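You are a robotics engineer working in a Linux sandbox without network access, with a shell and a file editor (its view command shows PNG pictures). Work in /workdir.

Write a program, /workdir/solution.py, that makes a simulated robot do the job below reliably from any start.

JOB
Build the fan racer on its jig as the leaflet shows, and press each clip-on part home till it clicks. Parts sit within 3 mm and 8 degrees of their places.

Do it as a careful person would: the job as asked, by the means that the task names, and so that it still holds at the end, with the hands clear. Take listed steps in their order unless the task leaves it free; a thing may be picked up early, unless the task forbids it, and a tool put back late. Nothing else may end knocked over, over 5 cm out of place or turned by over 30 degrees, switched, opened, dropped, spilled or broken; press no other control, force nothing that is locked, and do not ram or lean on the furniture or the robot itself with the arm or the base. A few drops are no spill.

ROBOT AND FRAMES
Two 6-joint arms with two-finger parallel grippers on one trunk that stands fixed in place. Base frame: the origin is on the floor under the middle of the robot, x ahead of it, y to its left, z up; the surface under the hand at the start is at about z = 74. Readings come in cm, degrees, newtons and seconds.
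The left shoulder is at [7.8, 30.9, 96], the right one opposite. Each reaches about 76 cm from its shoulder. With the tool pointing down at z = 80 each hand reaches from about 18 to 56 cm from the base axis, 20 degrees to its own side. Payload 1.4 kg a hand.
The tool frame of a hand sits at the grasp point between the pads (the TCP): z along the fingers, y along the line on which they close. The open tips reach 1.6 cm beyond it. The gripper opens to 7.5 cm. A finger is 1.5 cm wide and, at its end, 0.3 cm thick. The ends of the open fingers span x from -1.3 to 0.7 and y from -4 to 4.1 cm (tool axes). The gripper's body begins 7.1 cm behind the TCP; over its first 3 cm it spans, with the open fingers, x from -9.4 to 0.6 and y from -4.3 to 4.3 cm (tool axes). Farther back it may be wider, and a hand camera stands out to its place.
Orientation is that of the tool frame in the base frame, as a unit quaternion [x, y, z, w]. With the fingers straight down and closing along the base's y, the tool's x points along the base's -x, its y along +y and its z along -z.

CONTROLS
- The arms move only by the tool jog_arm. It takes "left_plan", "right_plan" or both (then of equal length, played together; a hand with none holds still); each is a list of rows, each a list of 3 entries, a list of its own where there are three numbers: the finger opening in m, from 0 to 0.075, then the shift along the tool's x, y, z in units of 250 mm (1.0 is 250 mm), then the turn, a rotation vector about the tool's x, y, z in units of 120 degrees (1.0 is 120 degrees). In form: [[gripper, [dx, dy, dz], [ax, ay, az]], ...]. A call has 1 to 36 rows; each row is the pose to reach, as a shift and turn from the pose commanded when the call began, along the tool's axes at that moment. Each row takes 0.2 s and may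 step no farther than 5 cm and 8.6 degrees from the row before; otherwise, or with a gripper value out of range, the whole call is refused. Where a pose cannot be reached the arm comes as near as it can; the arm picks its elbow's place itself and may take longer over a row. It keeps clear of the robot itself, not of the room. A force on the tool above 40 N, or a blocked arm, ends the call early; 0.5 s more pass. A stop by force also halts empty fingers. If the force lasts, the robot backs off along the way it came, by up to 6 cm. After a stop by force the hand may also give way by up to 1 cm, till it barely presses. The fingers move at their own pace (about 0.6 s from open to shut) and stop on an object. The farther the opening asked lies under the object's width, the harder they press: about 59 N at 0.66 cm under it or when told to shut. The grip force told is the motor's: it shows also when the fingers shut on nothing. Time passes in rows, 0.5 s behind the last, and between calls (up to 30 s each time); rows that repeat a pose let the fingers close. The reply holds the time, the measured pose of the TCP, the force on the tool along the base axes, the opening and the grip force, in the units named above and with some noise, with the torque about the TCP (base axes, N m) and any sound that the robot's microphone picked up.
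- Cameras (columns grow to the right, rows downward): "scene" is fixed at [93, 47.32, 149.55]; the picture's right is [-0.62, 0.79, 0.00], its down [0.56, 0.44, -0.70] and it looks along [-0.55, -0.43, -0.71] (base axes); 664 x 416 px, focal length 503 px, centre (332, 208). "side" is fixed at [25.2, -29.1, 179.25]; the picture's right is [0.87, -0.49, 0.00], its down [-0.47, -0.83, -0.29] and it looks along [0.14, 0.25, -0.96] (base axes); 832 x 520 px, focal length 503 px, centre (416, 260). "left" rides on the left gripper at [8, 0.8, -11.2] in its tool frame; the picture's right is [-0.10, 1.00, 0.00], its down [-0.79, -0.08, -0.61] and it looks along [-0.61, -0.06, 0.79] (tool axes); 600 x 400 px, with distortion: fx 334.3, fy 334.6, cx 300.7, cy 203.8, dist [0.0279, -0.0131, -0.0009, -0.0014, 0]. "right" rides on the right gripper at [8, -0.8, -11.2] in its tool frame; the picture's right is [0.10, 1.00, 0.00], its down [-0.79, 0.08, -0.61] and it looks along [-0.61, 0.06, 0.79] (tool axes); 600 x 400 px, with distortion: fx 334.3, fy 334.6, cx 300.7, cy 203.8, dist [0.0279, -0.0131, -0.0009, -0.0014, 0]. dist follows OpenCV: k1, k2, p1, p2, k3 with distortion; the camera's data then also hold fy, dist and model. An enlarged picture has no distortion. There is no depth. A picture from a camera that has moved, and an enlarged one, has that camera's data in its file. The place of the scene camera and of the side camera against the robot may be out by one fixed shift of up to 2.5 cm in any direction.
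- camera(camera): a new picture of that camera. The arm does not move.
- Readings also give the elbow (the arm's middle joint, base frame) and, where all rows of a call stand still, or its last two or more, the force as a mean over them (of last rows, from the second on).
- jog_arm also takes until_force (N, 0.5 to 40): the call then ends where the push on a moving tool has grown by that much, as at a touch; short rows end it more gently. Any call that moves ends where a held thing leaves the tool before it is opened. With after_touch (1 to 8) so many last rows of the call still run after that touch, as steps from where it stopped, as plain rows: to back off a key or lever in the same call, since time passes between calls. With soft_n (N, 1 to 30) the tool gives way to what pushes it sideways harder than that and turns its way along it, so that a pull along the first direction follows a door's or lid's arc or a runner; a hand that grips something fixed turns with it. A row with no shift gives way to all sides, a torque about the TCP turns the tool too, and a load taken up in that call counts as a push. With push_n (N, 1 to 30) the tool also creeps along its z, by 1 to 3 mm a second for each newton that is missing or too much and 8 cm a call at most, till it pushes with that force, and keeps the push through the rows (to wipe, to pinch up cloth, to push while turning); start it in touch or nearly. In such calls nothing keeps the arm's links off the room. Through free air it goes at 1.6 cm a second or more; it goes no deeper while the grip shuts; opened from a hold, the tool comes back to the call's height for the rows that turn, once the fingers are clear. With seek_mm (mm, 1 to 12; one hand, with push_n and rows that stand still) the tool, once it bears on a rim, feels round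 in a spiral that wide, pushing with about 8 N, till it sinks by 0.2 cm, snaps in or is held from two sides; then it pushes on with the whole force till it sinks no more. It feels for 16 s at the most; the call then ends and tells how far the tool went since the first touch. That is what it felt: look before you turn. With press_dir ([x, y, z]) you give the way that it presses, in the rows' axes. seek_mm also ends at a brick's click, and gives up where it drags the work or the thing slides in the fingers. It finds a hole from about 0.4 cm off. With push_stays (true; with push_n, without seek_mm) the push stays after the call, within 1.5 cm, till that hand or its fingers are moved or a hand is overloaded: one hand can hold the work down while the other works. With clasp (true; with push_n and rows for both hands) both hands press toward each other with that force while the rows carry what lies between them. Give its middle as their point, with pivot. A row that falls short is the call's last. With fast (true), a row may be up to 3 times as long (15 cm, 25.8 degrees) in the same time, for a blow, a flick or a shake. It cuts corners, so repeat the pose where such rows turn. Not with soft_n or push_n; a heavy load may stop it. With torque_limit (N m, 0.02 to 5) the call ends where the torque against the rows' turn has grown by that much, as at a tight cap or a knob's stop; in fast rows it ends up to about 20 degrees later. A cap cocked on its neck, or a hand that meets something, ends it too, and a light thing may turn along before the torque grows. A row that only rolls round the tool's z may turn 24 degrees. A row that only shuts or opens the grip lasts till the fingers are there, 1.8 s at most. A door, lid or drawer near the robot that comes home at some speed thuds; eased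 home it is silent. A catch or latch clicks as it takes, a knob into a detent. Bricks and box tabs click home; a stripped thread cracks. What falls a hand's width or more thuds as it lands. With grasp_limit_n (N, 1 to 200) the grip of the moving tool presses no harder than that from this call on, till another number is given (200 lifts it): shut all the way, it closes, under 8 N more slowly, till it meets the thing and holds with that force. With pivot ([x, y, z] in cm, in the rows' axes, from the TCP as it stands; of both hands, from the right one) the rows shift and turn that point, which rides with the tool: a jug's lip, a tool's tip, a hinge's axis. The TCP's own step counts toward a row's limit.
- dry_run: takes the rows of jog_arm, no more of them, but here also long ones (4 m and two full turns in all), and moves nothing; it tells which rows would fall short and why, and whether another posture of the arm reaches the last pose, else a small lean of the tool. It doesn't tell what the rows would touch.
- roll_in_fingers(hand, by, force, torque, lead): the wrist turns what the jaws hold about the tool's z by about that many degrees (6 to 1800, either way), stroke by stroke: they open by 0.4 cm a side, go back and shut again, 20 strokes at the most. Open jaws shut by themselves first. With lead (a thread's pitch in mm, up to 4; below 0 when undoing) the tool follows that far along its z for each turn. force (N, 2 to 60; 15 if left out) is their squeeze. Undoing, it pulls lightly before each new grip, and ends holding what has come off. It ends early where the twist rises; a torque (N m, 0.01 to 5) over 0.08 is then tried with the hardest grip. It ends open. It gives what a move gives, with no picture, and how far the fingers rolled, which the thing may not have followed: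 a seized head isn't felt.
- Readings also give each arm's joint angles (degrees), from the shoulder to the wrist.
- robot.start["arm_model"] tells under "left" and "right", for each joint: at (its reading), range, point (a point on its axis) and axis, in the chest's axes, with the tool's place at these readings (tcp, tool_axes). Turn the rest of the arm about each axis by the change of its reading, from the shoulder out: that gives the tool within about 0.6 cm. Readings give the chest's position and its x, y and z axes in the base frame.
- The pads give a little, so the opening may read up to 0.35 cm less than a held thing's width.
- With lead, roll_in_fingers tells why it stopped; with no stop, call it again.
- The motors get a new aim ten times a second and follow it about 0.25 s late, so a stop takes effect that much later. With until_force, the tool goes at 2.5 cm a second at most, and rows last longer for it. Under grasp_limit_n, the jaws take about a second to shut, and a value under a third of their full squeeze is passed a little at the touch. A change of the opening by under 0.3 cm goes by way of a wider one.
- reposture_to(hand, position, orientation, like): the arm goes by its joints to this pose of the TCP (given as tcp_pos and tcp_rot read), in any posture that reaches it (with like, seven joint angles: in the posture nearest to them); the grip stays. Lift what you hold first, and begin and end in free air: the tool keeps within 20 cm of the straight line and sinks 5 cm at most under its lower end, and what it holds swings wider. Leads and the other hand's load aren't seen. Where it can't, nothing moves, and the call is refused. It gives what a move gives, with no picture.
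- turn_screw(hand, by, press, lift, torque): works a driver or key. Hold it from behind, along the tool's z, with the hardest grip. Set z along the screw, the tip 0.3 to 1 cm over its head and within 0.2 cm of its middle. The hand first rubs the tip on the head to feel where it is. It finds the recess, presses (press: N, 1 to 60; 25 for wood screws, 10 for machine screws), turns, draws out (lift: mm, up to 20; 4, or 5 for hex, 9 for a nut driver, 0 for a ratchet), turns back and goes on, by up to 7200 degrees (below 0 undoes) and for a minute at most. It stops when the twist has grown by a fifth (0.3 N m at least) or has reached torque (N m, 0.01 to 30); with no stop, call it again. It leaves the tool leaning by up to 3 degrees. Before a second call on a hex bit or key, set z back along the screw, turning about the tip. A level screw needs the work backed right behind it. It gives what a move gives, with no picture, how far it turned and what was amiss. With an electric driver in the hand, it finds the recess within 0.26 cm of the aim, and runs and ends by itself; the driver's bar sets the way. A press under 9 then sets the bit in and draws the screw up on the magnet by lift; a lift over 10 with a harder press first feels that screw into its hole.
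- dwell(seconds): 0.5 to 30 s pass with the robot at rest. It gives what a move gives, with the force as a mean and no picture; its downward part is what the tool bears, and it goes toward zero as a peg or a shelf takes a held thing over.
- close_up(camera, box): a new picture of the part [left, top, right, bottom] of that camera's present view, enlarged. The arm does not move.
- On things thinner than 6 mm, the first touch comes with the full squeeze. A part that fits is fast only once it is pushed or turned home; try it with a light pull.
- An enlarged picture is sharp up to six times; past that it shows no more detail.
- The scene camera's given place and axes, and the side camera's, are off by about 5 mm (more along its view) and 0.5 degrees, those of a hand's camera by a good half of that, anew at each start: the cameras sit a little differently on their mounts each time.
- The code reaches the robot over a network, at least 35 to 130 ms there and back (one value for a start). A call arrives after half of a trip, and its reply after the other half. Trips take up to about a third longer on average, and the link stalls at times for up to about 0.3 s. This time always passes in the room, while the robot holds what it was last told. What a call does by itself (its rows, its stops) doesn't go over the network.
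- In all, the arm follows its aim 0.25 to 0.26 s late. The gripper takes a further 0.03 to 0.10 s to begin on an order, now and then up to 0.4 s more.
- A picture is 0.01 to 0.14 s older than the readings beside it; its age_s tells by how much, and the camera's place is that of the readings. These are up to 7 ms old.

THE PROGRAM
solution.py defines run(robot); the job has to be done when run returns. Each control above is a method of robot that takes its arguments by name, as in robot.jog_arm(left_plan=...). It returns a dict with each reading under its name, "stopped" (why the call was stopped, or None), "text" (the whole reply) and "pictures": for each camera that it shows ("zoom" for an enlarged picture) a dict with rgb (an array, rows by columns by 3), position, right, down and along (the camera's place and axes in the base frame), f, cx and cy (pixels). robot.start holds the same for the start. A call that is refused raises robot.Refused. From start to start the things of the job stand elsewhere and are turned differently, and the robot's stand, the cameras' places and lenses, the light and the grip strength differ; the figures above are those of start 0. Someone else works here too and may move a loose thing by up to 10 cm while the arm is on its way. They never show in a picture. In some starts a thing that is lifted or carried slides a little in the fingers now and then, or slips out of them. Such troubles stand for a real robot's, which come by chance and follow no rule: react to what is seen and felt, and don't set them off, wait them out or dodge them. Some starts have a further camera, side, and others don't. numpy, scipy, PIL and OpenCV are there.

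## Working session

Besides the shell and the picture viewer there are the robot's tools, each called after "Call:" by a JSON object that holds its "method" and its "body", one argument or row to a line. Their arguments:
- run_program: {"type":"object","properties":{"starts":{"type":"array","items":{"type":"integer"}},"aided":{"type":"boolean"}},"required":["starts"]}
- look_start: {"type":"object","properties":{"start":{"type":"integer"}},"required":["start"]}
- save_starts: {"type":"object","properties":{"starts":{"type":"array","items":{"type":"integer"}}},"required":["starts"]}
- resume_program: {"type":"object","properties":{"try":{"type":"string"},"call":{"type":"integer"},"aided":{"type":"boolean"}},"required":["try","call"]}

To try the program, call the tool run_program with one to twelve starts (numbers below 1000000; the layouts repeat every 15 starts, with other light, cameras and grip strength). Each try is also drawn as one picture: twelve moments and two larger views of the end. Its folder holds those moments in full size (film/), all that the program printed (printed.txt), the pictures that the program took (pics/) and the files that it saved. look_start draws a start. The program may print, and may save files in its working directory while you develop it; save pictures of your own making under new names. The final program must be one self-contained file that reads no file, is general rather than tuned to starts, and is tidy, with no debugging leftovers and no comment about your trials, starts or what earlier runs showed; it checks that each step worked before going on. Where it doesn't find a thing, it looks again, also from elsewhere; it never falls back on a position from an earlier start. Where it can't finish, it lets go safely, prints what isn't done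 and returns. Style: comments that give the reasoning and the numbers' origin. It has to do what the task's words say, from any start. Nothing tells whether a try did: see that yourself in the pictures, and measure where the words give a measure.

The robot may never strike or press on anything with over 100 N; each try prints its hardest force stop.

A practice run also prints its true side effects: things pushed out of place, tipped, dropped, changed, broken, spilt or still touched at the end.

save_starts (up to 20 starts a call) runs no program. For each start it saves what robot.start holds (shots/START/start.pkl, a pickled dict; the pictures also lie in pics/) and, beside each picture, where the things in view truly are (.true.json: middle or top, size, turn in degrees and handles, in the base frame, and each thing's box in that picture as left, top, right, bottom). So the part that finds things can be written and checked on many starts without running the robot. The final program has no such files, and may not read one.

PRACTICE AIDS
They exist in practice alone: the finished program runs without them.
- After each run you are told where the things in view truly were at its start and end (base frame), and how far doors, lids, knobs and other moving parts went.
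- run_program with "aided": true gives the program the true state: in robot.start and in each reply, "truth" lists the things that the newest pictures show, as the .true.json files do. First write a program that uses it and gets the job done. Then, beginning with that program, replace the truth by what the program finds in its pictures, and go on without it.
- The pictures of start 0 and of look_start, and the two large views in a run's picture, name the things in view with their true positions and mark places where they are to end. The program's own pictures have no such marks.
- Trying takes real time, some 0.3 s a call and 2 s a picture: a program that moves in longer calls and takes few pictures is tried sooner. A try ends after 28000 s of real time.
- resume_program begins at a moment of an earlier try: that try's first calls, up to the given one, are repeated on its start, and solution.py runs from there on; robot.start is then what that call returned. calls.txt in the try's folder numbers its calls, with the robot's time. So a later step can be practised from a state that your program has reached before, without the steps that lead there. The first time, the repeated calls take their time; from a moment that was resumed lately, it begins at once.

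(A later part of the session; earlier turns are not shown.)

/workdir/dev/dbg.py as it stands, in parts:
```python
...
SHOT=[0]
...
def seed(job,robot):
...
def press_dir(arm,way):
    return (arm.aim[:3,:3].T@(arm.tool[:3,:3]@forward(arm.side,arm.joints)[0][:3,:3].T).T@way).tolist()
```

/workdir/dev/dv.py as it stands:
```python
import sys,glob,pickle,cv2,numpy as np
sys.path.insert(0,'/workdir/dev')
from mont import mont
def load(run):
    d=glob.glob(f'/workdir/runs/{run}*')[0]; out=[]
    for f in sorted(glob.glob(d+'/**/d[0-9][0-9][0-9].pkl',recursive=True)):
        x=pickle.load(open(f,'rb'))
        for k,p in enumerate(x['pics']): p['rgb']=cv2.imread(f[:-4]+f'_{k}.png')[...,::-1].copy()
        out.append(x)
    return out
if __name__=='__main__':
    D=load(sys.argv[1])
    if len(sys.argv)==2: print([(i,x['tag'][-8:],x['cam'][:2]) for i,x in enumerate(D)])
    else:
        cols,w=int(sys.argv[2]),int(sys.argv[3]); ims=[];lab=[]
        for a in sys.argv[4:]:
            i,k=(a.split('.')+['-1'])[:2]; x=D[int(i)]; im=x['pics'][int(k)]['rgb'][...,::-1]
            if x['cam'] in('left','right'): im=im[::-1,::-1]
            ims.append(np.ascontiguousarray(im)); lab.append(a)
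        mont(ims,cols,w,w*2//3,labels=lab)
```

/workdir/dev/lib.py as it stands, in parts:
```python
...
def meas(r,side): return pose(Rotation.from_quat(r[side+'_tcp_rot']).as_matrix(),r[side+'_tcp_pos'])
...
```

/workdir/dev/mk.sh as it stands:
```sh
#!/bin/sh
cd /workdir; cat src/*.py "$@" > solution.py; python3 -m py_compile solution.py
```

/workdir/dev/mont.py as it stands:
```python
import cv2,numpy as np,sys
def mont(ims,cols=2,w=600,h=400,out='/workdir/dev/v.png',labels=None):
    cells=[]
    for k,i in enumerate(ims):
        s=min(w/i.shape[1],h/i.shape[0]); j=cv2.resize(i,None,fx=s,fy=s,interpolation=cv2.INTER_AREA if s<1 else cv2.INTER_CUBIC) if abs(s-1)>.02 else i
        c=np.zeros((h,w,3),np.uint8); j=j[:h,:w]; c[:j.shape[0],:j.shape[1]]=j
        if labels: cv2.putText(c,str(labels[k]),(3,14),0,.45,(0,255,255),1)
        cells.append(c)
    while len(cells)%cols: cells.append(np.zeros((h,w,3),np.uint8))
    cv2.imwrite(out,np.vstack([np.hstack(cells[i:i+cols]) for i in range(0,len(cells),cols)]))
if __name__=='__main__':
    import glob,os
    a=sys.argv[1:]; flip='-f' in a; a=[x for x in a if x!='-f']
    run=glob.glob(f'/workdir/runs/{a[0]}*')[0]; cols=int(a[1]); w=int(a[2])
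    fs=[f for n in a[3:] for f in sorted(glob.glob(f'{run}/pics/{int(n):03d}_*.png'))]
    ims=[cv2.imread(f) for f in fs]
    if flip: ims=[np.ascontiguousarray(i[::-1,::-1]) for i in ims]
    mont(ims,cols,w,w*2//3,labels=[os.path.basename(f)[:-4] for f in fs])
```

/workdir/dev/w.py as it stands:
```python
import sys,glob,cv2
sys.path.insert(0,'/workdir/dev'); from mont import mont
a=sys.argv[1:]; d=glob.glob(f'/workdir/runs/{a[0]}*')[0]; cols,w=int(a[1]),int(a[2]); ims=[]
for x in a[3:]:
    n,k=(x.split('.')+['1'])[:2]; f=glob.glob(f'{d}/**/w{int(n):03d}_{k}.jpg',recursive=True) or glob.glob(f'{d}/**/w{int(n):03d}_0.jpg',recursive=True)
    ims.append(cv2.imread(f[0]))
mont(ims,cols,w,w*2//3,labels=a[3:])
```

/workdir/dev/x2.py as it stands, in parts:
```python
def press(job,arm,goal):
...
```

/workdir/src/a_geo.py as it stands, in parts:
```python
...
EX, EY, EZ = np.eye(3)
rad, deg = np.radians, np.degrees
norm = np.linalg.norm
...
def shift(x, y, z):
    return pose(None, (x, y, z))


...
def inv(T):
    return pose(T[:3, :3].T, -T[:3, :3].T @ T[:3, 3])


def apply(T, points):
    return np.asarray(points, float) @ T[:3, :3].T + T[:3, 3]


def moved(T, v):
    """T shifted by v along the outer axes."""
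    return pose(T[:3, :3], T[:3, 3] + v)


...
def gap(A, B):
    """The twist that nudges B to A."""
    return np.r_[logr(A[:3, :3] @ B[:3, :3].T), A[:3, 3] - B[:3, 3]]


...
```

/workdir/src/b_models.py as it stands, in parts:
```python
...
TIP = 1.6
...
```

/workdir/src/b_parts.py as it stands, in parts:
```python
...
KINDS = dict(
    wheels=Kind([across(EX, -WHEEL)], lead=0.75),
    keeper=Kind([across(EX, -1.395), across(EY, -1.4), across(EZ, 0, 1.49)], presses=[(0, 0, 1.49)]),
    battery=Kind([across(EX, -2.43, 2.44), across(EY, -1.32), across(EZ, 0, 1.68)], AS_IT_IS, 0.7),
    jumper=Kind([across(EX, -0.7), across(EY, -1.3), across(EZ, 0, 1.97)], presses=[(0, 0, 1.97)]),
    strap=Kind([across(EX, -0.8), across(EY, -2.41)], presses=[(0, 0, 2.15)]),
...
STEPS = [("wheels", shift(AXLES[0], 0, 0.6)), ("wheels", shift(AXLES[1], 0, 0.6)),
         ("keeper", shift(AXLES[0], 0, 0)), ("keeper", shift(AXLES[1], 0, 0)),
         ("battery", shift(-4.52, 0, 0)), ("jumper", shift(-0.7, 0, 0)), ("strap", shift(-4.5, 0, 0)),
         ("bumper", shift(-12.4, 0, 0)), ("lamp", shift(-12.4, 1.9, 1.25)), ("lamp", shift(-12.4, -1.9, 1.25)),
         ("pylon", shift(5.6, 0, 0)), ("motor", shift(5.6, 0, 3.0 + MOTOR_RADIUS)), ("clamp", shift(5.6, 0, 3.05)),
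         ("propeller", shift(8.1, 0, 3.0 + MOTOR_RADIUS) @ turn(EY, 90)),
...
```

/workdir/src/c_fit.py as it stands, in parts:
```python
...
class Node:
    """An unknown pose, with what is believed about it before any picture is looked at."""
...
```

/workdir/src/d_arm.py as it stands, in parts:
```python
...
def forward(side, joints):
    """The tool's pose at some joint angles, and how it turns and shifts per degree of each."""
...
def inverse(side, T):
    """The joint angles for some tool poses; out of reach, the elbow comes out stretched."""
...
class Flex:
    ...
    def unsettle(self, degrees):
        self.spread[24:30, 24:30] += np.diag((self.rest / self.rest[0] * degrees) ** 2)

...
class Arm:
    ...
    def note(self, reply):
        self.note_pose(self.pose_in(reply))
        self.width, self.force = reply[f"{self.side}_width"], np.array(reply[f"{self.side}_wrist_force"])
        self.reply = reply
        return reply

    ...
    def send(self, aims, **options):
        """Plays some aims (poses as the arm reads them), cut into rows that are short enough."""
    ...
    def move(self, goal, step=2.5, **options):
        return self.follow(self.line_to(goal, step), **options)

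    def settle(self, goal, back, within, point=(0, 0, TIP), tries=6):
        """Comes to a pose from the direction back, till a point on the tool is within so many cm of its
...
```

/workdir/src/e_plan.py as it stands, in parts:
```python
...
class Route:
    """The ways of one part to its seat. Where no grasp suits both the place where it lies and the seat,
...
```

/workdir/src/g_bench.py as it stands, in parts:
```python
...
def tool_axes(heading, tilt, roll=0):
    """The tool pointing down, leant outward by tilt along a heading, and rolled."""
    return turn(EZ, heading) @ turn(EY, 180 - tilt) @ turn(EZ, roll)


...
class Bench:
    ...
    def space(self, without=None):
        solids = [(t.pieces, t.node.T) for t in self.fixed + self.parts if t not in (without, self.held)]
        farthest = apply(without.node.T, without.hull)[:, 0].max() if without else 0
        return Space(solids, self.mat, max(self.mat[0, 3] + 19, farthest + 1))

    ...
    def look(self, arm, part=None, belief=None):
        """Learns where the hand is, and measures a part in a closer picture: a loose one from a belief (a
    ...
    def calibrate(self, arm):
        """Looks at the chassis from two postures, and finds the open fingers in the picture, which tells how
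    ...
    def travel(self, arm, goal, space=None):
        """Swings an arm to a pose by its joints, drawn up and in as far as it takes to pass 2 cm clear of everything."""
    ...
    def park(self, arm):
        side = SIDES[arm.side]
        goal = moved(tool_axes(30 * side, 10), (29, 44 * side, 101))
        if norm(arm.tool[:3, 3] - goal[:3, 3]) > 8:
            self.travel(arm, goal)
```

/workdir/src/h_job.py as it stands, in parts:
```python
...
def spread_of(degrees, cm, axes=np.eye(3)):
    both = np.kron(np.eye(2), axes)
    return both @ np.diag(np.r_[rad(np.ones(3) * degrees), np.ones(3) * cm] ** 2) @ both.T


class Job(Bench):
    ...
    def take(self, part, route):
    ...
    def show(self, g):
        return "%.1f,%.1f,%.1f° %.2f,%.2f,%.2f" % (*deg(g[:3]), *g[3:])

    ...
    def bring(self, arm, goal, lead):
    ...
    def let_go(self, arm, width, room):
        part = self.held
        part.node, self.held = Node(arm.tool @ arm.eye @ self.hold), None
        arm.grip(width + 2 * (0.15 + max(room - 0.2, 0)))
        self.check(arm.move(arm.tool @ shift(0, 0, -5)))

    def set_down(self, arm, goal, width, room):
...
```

View /workdir/dev/v1.png

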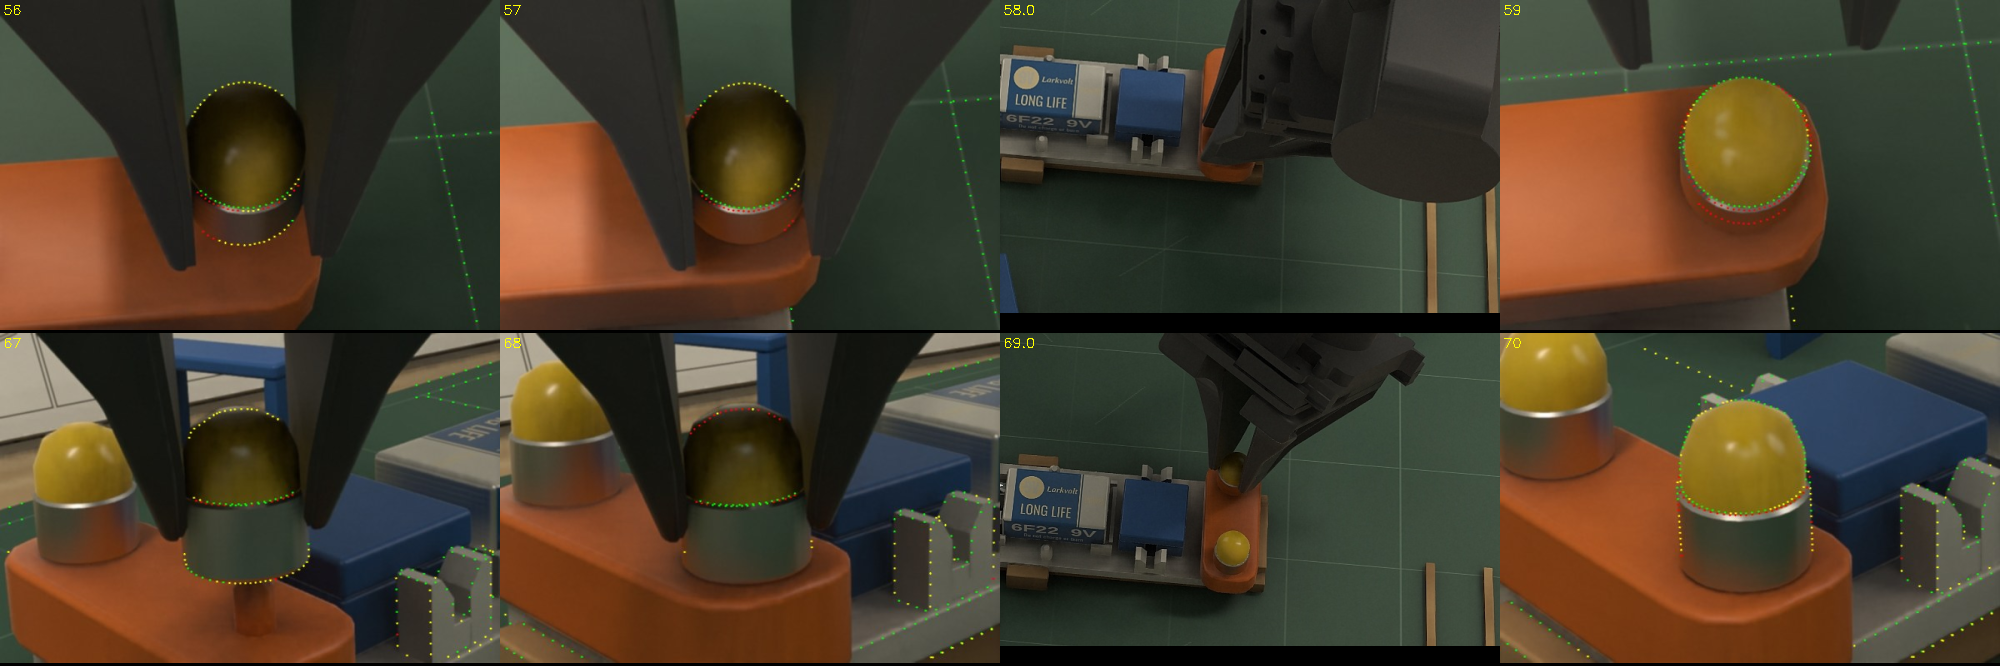

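View /workdir/dev/v.png

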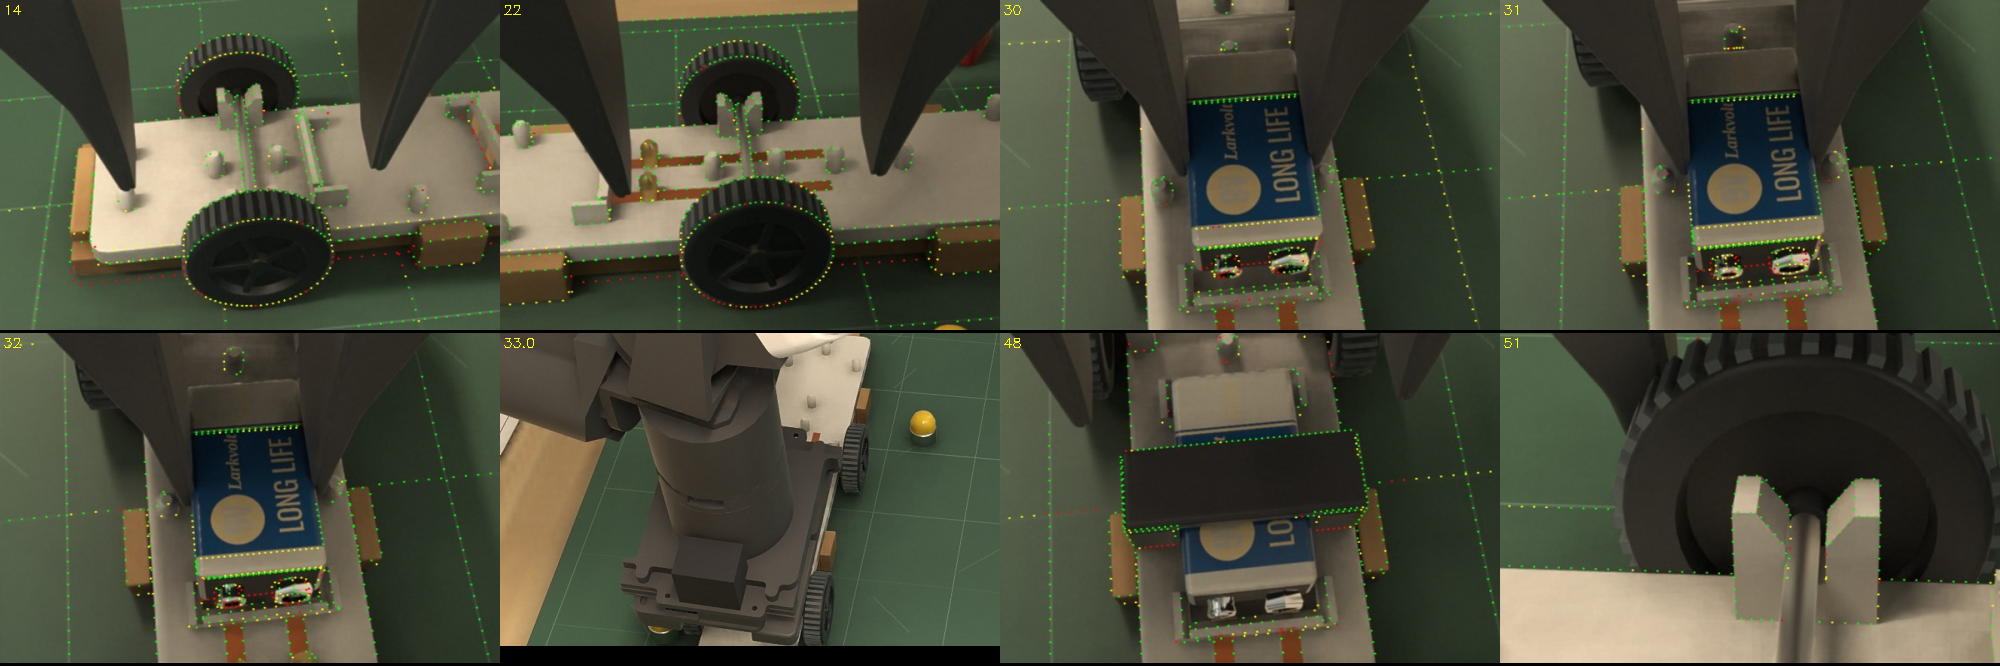

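```bash
cd /workdir && cat > dev/t17.py <<'E'
exec(open('/workdir/dev/lib.py').read())
for run in ('009_start0','009_start1','009_start2'):
  try: log=pickle.load(open(f'/workdir/runs/{run}/log.pkl','rb'))
  except Exception as e: print(e); continue
  for s in ('left','right'):
    E=[];TAU=[]
    for tag,Q,r in log:
        if not tag.startswith(('tri','creep','big')): continue
        q=inverse(s,meas(r,s)); rates=forward(s,q)[1]
        w=np.r_[r[s+'_torque'],np.array(r[s+'_wrist_force'])/100]
        E.append(Q[s]-q); TAU.append(deg(rates.T@w))
    E=np.array(E);TAU=np.array(TAU)
    out=[]
    for j in range(6):
        A=np.c_[rad(E[:,j]),np.ones(len(E))]; c=np.linalg.lstsq(A,TAU[:,j],rcond=None)[0]; out.append((c[0].round(1),c[1].round(2),(TAU[:,j]-A@c).std().round(2),E[:,j].std().round(2)))
    print(run,s,[tuple(float(v) for v in o) for o in out])
print(log[0][1],inverse('left',meas(log[0][2],'left')))
E
python3 dev/t17.py
```

```text
009_start0 left [(-12.8, -0.01, 0.22, 0.23), (12.6, 0.11, 0.31, 0.78), (-58.9, 0.03, 0.56, 0.6), (55.6, 0.06, 0.45, 0.47), (-6.9, 0.0, 0.09, 0.4), (0.2, 0.0, 0.05, 0.39)]
009_start0 right [(-23.8, 0.01, 0.24, 0.23), (15.6, 0.14, 0.29, 0.79), (-63.8, 0.04, 0.51, 0.61), (51.4, 0.04, 0.45, 0.53), (-10.8, -0.0, 0.09, 0.38), (-9.5, -0.0, 0.05, 0.31)]
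009_start1 left [(-16.2, -0.0, 0.23, 0.29), (15.2, 0.17, 0.34, 0.82), (-52.7, -0.05, 0.51, 0.67), (46.9, 0.02, 0.42, 0.5), (-6.1, -0.01, 0.1, 0.41), (-0.5, -0.0, 0.04, 0.34)]
009_start1 right [(-16.2, -0.01, 0.19, 0.21), (13.8, 0.05, 0.34, 0.81), (-53.5, -0.13, 0.59, 0.62), (54.8, -0.07, 0.49, 0.4), (-8.9, -0.01, 0.07, 0.4), (-8.0, -0.0, 0.05, 0.28)]
009_start2 left [(-17.3, 0.02, 0.22, 0.25), (14.2, 0.05, 0.33, 0.77), (-44.6, -0.15, 0.66, 0.6), (46.0, -0.07, 0.5, 0.44), (-5.4, -0.0, 0.09, 0.45), (-1.1, -0.01, 0.04, 0.36)]
009_start2 right [(-18.2, -0.01, 0.21, 0.23), (11.4, 0.1, 0.36, 0.75), (-61.5, 0.08, 0.55, 0.5), (48.8, 0.05, 0.46, 0.38), (-9.5, -0.0, 0.09, 0.35), (-8.5, -0.01, 0.05, 0.33)]
{'left': array([-21.767,  43.89 ,  68.173,  41.657,  10.026, -19.421]), 'right': array([ 21.767,  43.89 ,  68.173,  41.657, -10.026,  19.421])} [-21.829  43.527  68.83   42.185   9.533 -19.671]
```

```bash
cd /workdir && python3 - <<'E'
import cv2,numpy as np
a=cv2.imread('dev/leaf1.png'); b=cv2.imread('dev/leaf2.png'); k=3000/2576
def c(im,x,y,r): x,y,r=int(x*k),int(y*k),int(r*k); return cv2.resize(im[y-r:y+r,x-r:x+r],(480,480),interpolation=cv2.INTER_CUBIC)
cv2.imwrite('dev/v1.png',np.hstack([c(a,1965,250,75),c(b,2060,120,70),c(b,1645,385,65),c(b,2125,400,80)]))
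E
python3 dev/w.py 014_start2 2 900 28 38
```

```text
(no output)
```

View /workdir/dev/v1.png

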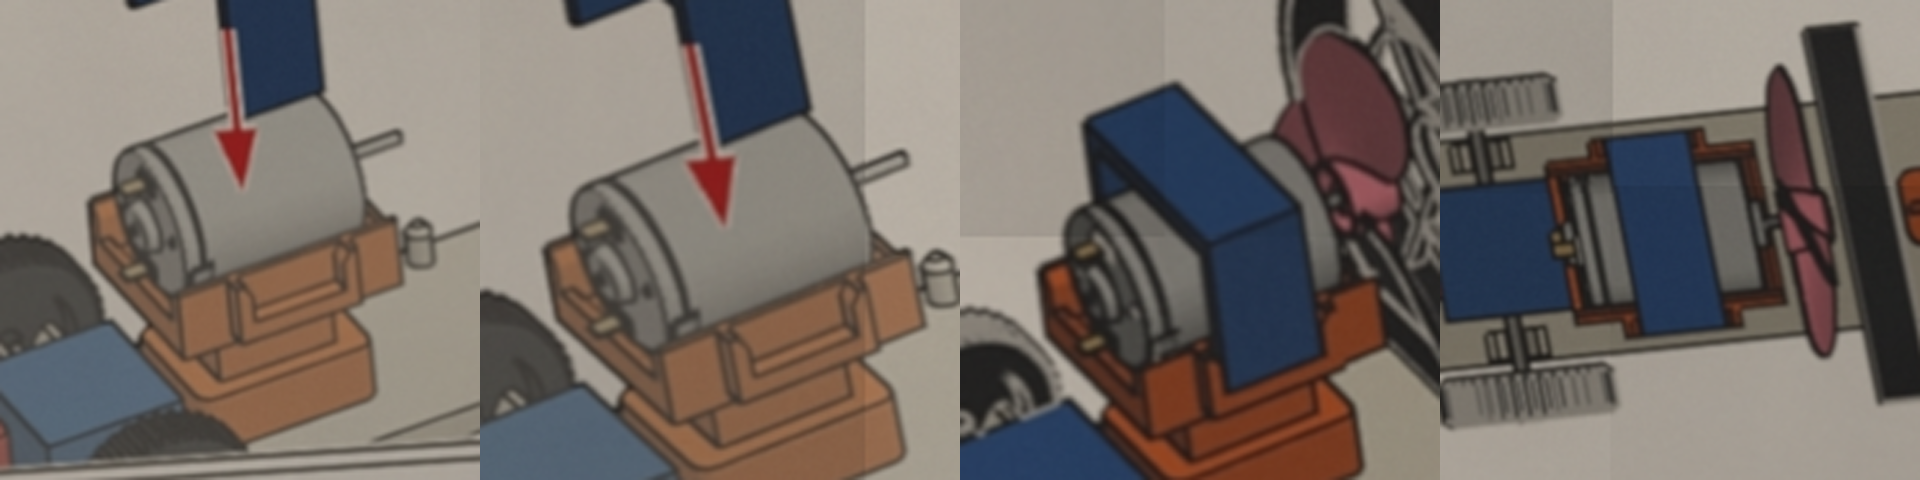

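View /workdir/dev/v.png

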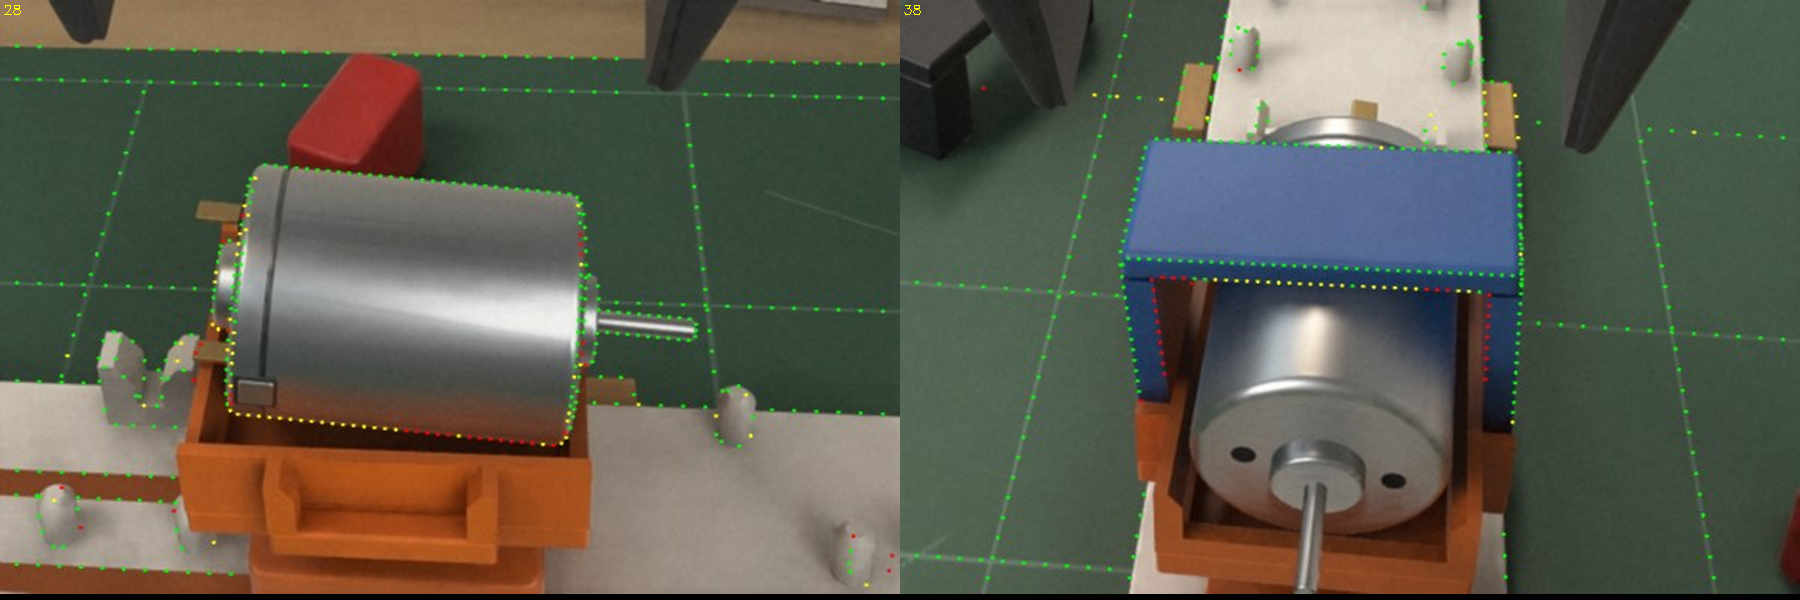

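```bash
cd /workdir && sed -n '1,/^def aside/p' dev/x2.py | sed '$d' > dev/x4.py && cat >> dev/x4.py <<'E'
def put(job,kind,S,filt=None):
    part=[p for p in job.parts if p.kind==kind and not p.seated and p.flat][0]; seat=job.car@S
    for hop in range(3):
        route=Route(job.arms,job.space(part),job.mat,part,seat); g=route.grasps
        if filt:
            for a in job.arms: route.taking[a][~filt(g)]=np.inf
        arm,n=job.take(part,route)
        goal,final,room=route.goal(arm,inv(arm.eye@job.hold),g.width[n],g.touch[n],g.weakness[n])
        if final: break
        job.set_down(arm,goal,g.width[n],room)
    job.bring(arm,goal,KINDS[kind].lead); return part,arm,goal,g.width[n],room
def finish(job,part,arm,goal,w,room):
    job.let_go(arm,w,room); part.seated=True
    s=job.look(arm,part,Node(part.node.T,.2,3)); print('  END',part.kind,round(s,2),job.show(gap(inv(goal)@part.node.T,np.eye(4))),'t',arm.reply['time'],'shot',SHOT[0])
def views(job,arm,part,goal):
    for h,t in ((0,55),(60,45)):
        job.travel(arm,moved(tool_axes(h,t),goal[:3,3])@shift(-1,0,-6)); s=job.look(arm,part,Node(part.node.T,.2,3)); print('  view',round(s,2),job.show(gap(inv(goal)@part.node.T,np.eye(4))),SHOT[0])
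def stiff(job,arm):
    log=[]; arm.opening=0
    for k,(p,h,t,roll) in enumerate((((-7,-6),0,5,0),((-6,-12),30,35,20))):
        T=moved(tool_axes(h,t,roll),apply(job.mat,(*p,0)))@shift(0,0,-TIP); T=moved(T,.6*np.sin(rad(t))*EZ)
        job.travel(arm,moved(T,5*EZ)); job.look(arm); arm.move(moved(T,.3*EZ)); A=arm.aim.copy()
        def go(v):
            r=arm.send([moved(A,np.array(v,float))]*2); log.append((k,v,inverse(arm.side,arm.aim) if arm.aim is not None else None,arm.joints.copy(),r['right_wrist_force'],r['right_torque'])); return r
        for d in np.arange(0,4,.25):
            r=go((0,0,-d))
            if norm(r['right_wrist_force'])>22: break
        for v in ((.5,0),(0,0),(-.5,0),(0,0),(0,.5),(0,0),(0,-.5),(0,0)): go((*v,-d))
        for e in np.arange(d,-.1,-.5): go((0,0,-e))
        r=arm.send([arm.aim]*15,push_n=15,press_dir=press_dir(arm,-EZ)); log.append((k,'push',None,arm.joints.copy(),r['right_wrist_force'],r['right_torque'])); print(r['text'][-300:])
        r=robot_.dwell(seconds=1); arm.note(r); log.append((k,'after',None,arm.joints.copy(),r['right_wrist_force'],r['right_torque']))
        arm.move(moved(T,5*EZ)); print('aim kept?',job.show(gap(arm.tool,moved(T,5*EZ)))); arm.aim=None
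    pickle.dump(log,open('log.pkl','wb'))
def run(robot):
    global robot_; robot_=robot
    job=Job(robot); seed(job,robot)
    for arm in job.arms[::-1]: job.park(arm)
    arm=job.arms[1]; job.calibrate(arm); job.arms=[arm]
    if job.mat[1,3]<-2:
        stiff(job,arm)
        for kind,S in STEPS[-2:]:
            x=put(job,kind,S); press(job,arm,x[2]); finish(job,*x); views(job,arm,x[0],x[2])
    else:
        x=put(job,*STEPS[10]); press(job,arm,x[2]); finish(job,*x); x[0].node=Node(x[2])
        x=put(job,*STEPS[11],filt=lambda g:g.width<3); part,_,goal,w,room=x
        stance=lambda dx,up: goal@shift(dx,0,up)@inv(arm.eye@job.hold)
        for dx in (-.25,-.1,0,.1,.25,0):
            arm.move(stance(dx,1.1)); arm.settle(stance(dx,.7),EZ,.06,(arm.eye@job.hold)[:3,3]); r=arm.move(stance(dx,-.25),.3); arm.flex.unsettle(.15)
            s=job.look(arm,part,spread_of(1.5,.1)); print('  dx',dx,round(s,2),job.show(gap(inv(goal)@part.node.T,np.eye(4))),arm.force,SHOT[0])
        finish(job,*x); views(job,arm,part,goal)
E
dev/mk.sh dev/dbg.py dev/x4.py
```

```text
(no output)
```

Call:
{"method": "run_program", "body": {
  "starts": [8,9],
  "aided": true
}}

```text
start 8: the program ran to its end; ended at 158 s after 148 calls; force stops 0; side effects: none; picture: runs/015_start8/film.png
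truly, at the start (base frame, cm): racer wheel set middle [30.9, 32.5, 76.6], turned 95.0 degrees; racer wheel set middle [57.9, 10.5, 77.1], turned 110.0 degrees; racer battery middle [42.5, 9.1, 76.0], turned -21.0 degrees; racer motor middle [55.5, -30.8, 76.6], turned -180.0 degrees; axle keeper middle [39.2, 38.7, 75.4], turned -34.0 degrees; axle keeper middle [32.7, 14.5, 75.9], turned -39.0 degrees; bumper middle [47.3, 38.3, 75.5], turned -90.0 degrees; marker lamp middle [58.5, 17.3, 76.1], turned -177.0 degrees; marker lamp middle [40.1, 26.7, 76.1], turned 170.0 degrees; battery strap middle [35.1, -22.1, 76.3], turned -152.0 degrees; power jumper middle [41.4, -6.6, 76.2], turned 37.0 degrees; motor pylon middle [33.3, -36.0, 77.2], turned 36.0 degrees; motor clamp middle [40.2, -16.7, 76.7], turned 141.0 degrees; pink propeller middle [46.2, -30.0, 76.7], turned -90.0 degrees; fan guard middle [45.0, -22.0, 79.4], turned -90.0 degrees; tail fin middle [32.4, -9.9, 78.9], turned 49.0 degrees
truly, at the end (base frame, cm): racer wheel set middle [30.9, 32.5, 76.6], turned 95.0 degrees; racer wheel set middle [57.9, 10.5, 77.1], turned 110.0 degrees; racer battery middle [42.5, 9.1, 76.0], turned -21.0 degrees; racer motor middle [50.0, -6.1, 81.1], turned 91.0 degrees; axle keeper middle [39.2, 38.7, 75.4], turned -34.0 degrees; axle keeper middle [32.7, 14.5, 75.9], turned -39.0 degrees; bumper middle [47.3, 38.3, 75.5], turned -90.0 degrees; marker lamp middle [58.5, 17.3, 76.1], turned -177.0 degrees; marker lamp middle [40.1, 26.7, 76.1], turned 170.0 degrees; battery strap middle [35.1, -22.1, 76.3], turned -152.0 degrees; power jumper middle [41.4, -6.6, 76.2], turned 38.0 degrees; motor pylon middle [50.0, -5.6, 78.6], turned 90.0 degrees; motor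 clamp middle [40.2, -16.7, 76.7], turned 141.0 degrees; pink propeller middle [46.2, -30.0, 76.7], turned -90.0 degrees; fan guard middle [45.0, -22.0, 79.4], turned -90.0 degrees; tail fin middle [32.4, -9.9, 78.9], turned 49.0 degrees
take pylon right cost 3.4 w 4.52 room 0.5 weak 1.6 tilt 12
  sup 0.54 0.52 0.46 off 0.12 width 4.45 F 55.1 moved [0.04 0.64] in hand 0.1,0.1,0.5° 0.01,0.07,0.01
  over: off 0.08 seen -0.2,-0.3,-0.2° 0.17,0.11,0.87
  over: off 0.09 seen -0.7,-0.5,-0.1° 0.10,-0.06,0.94
  over: off 0.14 seen -0.4,-0.3,-0.0° 0.09,-0.12,0.83
  held [0.49 0.06 0.24 0.4  0.05 0.17]
   [heard: snap t=62]
  SEEK 3.4 s : it sank and bears again, or is held fro ['t touch: [-0.02, -0.01, -0.07]']
  after 0.38 -0.2,0.1,0.0° 0.00,0.00,0.02 shot 12 13
  END pylon 0.47 -0.1,0.0,0.2° -0.01,-0.00,0.01 t 65.8 shot 14
take motor right cost 7.5 w 2.76 room 0.5 weak 2.7 tilt 6
  sup 0.38 0.40 0.47 off 0.03 width 2.63 F 50.0 moved [0.04 0.65] in hand 0.2,0.4,-0.1° -0.02,0.00,-0.04
  over: off 0.04 seen -0.6,-0.4,-0.0° 0.04,-0.01,1.24
  held [0.48 0.05 0.2  0.61 0.02 0.3 ]
  dx -0.25 0.55 0.4,0.1,-0.1° -0.13,0.00,0.39 [3.6 1.9 1.6] 21
  dx -0.1 0.53 0.1,1.0,0.0° -0.07,-0.06,0.36 [-2.1 -1.7  1.1] 22
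  dx 0 0.56 0.3,2.2,-0.1° 0.07,0.13,0.33 [4.5 2.7 1.8] 23
  dx 0.1 0.54 0.3,0.7,-0.3° 0.05,-0.01,0.38 [3.6 2.2 1.5] 24
  dx 0.25 0.57 0.3,1.1,-0.0° 0.31,0.04,0.38 [4.1 1.4 3.8] 25
  dx 0 0.5 0.1,0.2,0.0° 0.05,0.05,0.43 [2.9 1.4 2.8] 26
  END motor 0.44 2.2,4.9,-0.2° 0.05,0.04,0.25 t 149.3 shot 27
  view 0.33 2.2,5.8,0.3° 0.06,0.02,0.18 28
  view 0.45 1.8,5.9,0.2° 0.10,-0.00,0.22 29

start 9: the program crashed; ended at 77 s after 67 calls; force stops 1, the hardest at 40 N; side effects: racer board is still touched; picture: runs/015_start9/film.png
truly, at the start (base frame, cm): racer wheel set middle [58.3, 8.2, 77.1], turned -40.0 degrees; racer wheel set middle [47.3, 34.4, 76.6], turned 163.0 degrees; racer battery middle [34.9, -10.5, 76.0], turned -94.0 degrees; racer motor middle [55.5, -35.8, 76.6], turned -180.0 degrees; axle keeper middle [28.0, 31.5, 75.4], turned 147.0 degrees; axle keeper middle [59.4, -12.4, 75.9], turned 139.0 degrees; bumper middle [30.9, 10.9, 76.2], turned -34.0 degrees; marker lamp middle [53.0, 20.9, 76.1], turned -30.0 degrees; marker lamp middle [57.0, 29.2, 76.1], turned -81.0 degrees; battery strap middle [29.6, 2.7, 75.8], turned -117.0 degrees; power jumper middle [40.3, -32.3, 76.2], turned -130.0 degrees; motor pylon middle [58.7, -28.0, 77.2], turned -36.0 degrees; motor clamp middle [50.5, -20.2, 76.7], turned 89.0 degrees; pink propeller middle [46.2, -35.0, 76.7], turned -90.0 degrees; fan guard middle [45.0, -27.0, 79.4], turned -90.0 degrees; tail fin middle [30.9, -19.6, 78.9], turned -46.0 degrees
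truly, at the end (base frame, cm): racer wheel set middle [58.3, 8.2, 77.1], turned -40.0 degrees; racer wheel set middle [47.3, 34.4, 76.6], turned 163.0 degrees; racer battery middle [34.9, -10.5, 76.0], turned -94.0 degrees; racer motor middle [55.5, -35.8, 76.6], turned -180.0 degrees; axle keeper middle [28.0, 31.4, 75.4], turned 147.0 degrees; axle keeper middle [59.4, -12.4, 75.9], turned 139.0 degrees; bumper middle [30.9, 10.9, 76.2], turned -34.0 degrees; marker lamp middle [53.0, 20.9, 76.1], turned -30.0 degrees; marker lamp middle [57.0, 29.2, 76.1], turned -81.0 degrees; battery strap middle [29.6, 2.7, 75.8], turned -117.0 degrees; power jumper middle [40.3, -32.3, 76.2], turned -130.0 degrees; motor pylon middle [58.7, -28.0, 77.2], turned -36.0 degrees; motor clamp middle [50.5, -20.2, 76.7], turned 89.0 degrees; pink propeller middle [46.2, -35.0, 76.7], turned -90.0 degrees; fan guard middle [45.0, -27.0, 79.4], turned -90.0 degrees; tail fin middle [30.9, -19.6, 78.9], turned -46.0 degrees
: 0.0
right_grasp_force: 45.6
right_joint angles: [28.1, 40.2, 0.0, 100.6, 35.2, 91.5, 32.6]
right_elbow: [22.78, -21.0, 116.21]
right joints allow a turn about the tool's z of: [80.0, -160.0]
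chest position: [-0.03, 0.01, 95.99]
chest axes: [[1.0, 0.0, 0.0002], [0.0, 1.0, 0.0], [-0.0002, 0.0, 1.0]]
aim kept? 0.0,-0.1,-0.0° -0.03,0.01,-2.33
Traceback (most recent call last):
  File "solution.py", line 1594, in run
    stiff(job,arm)
    ~~~~~^^^^^^^^^
  File "solution.py", line 1582, in stiff
    for v in ((.5,0),(0,0),(-.5,0),(0,0),(0,.5),(0,0),(0,-.5),(0,0)): go((*v,-d))
                                                                      ~~^^^^^^^^^
  File "solution.py", line 1578, in go
    r=arm.send([moved(A,np.array(v,float))]*2); log.append((k,v,inverse(arm.side,arm.aim) if arm.aim is not None else None,arm.joints.copy(),r['right_wrist_force'],r['right_torque'])); return r
  File "solution.py", line 925, in send
    step = gap(aim, last)
  File "solution.py", line 69, in gap
    return np.r_[logr(A[:3, :3] @ B[:3, :3].T), A[:3, 3] - B[:3, 3]]
                                  ~^^^^^^^^
TypeError: 'NoneType' object is not subscriptable
```

```bash
cd /workdir && wc -l src/*.py dev/*.py && cat dev/mk.sh
```

```text
   180 src/a_geo.py
   174 src/b_models.py
    47 src/b_parts.py
   351 src/c_fit.py
   235 src/d_arm.py
   250 src/e_plan.py
   170 src/g_bench.py
    90 src/h_job.py
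    70 dev/base.py
    19 dev/camerr.py
    42 dev/dbg.py
    20 dev/dv.py
    21 dev/e1.py
    33 dev/e2.py
    13 dev/fitkin.py
    42 dev/kin.py
    34 dev/kin0.py
    62 dev/lib.py
    18 dev/mont.py
    13 dev/plot.py
   120 dev/pm.py
    32 dev/rect.py
    37 dev/sf.py
    14 dev/sheet.py
    15 dev/stitch.py
    10 dev/t1.py
    13 dev/t10.py
    10 dev/t11.py
    18 dev/t12.py
     7 dev/t13.py
    10 dev/t14.py
    20 dev/t15.py
    17 dev/t16.py
    17 dev/t17.py
    28 dev/t2.py
    49 dev/t3.py
    28 dev/t4.py
    11 dev/t5.py
    10 dev/t6.py
    27 dev/t7.py
    30 dev/t8.py
    19 dev/t9.py
    12 dev/truths.py
     7 dev/w.py
    22 dev/x1.py
    50 dev/x2.py
    31 dev/x3.py
    65 dev/x4.py
  2613 total
#!/bin/sh
cd /workdir; cat src/*.py "$@" > solution.py; python3 -m py_compile solution.py
```

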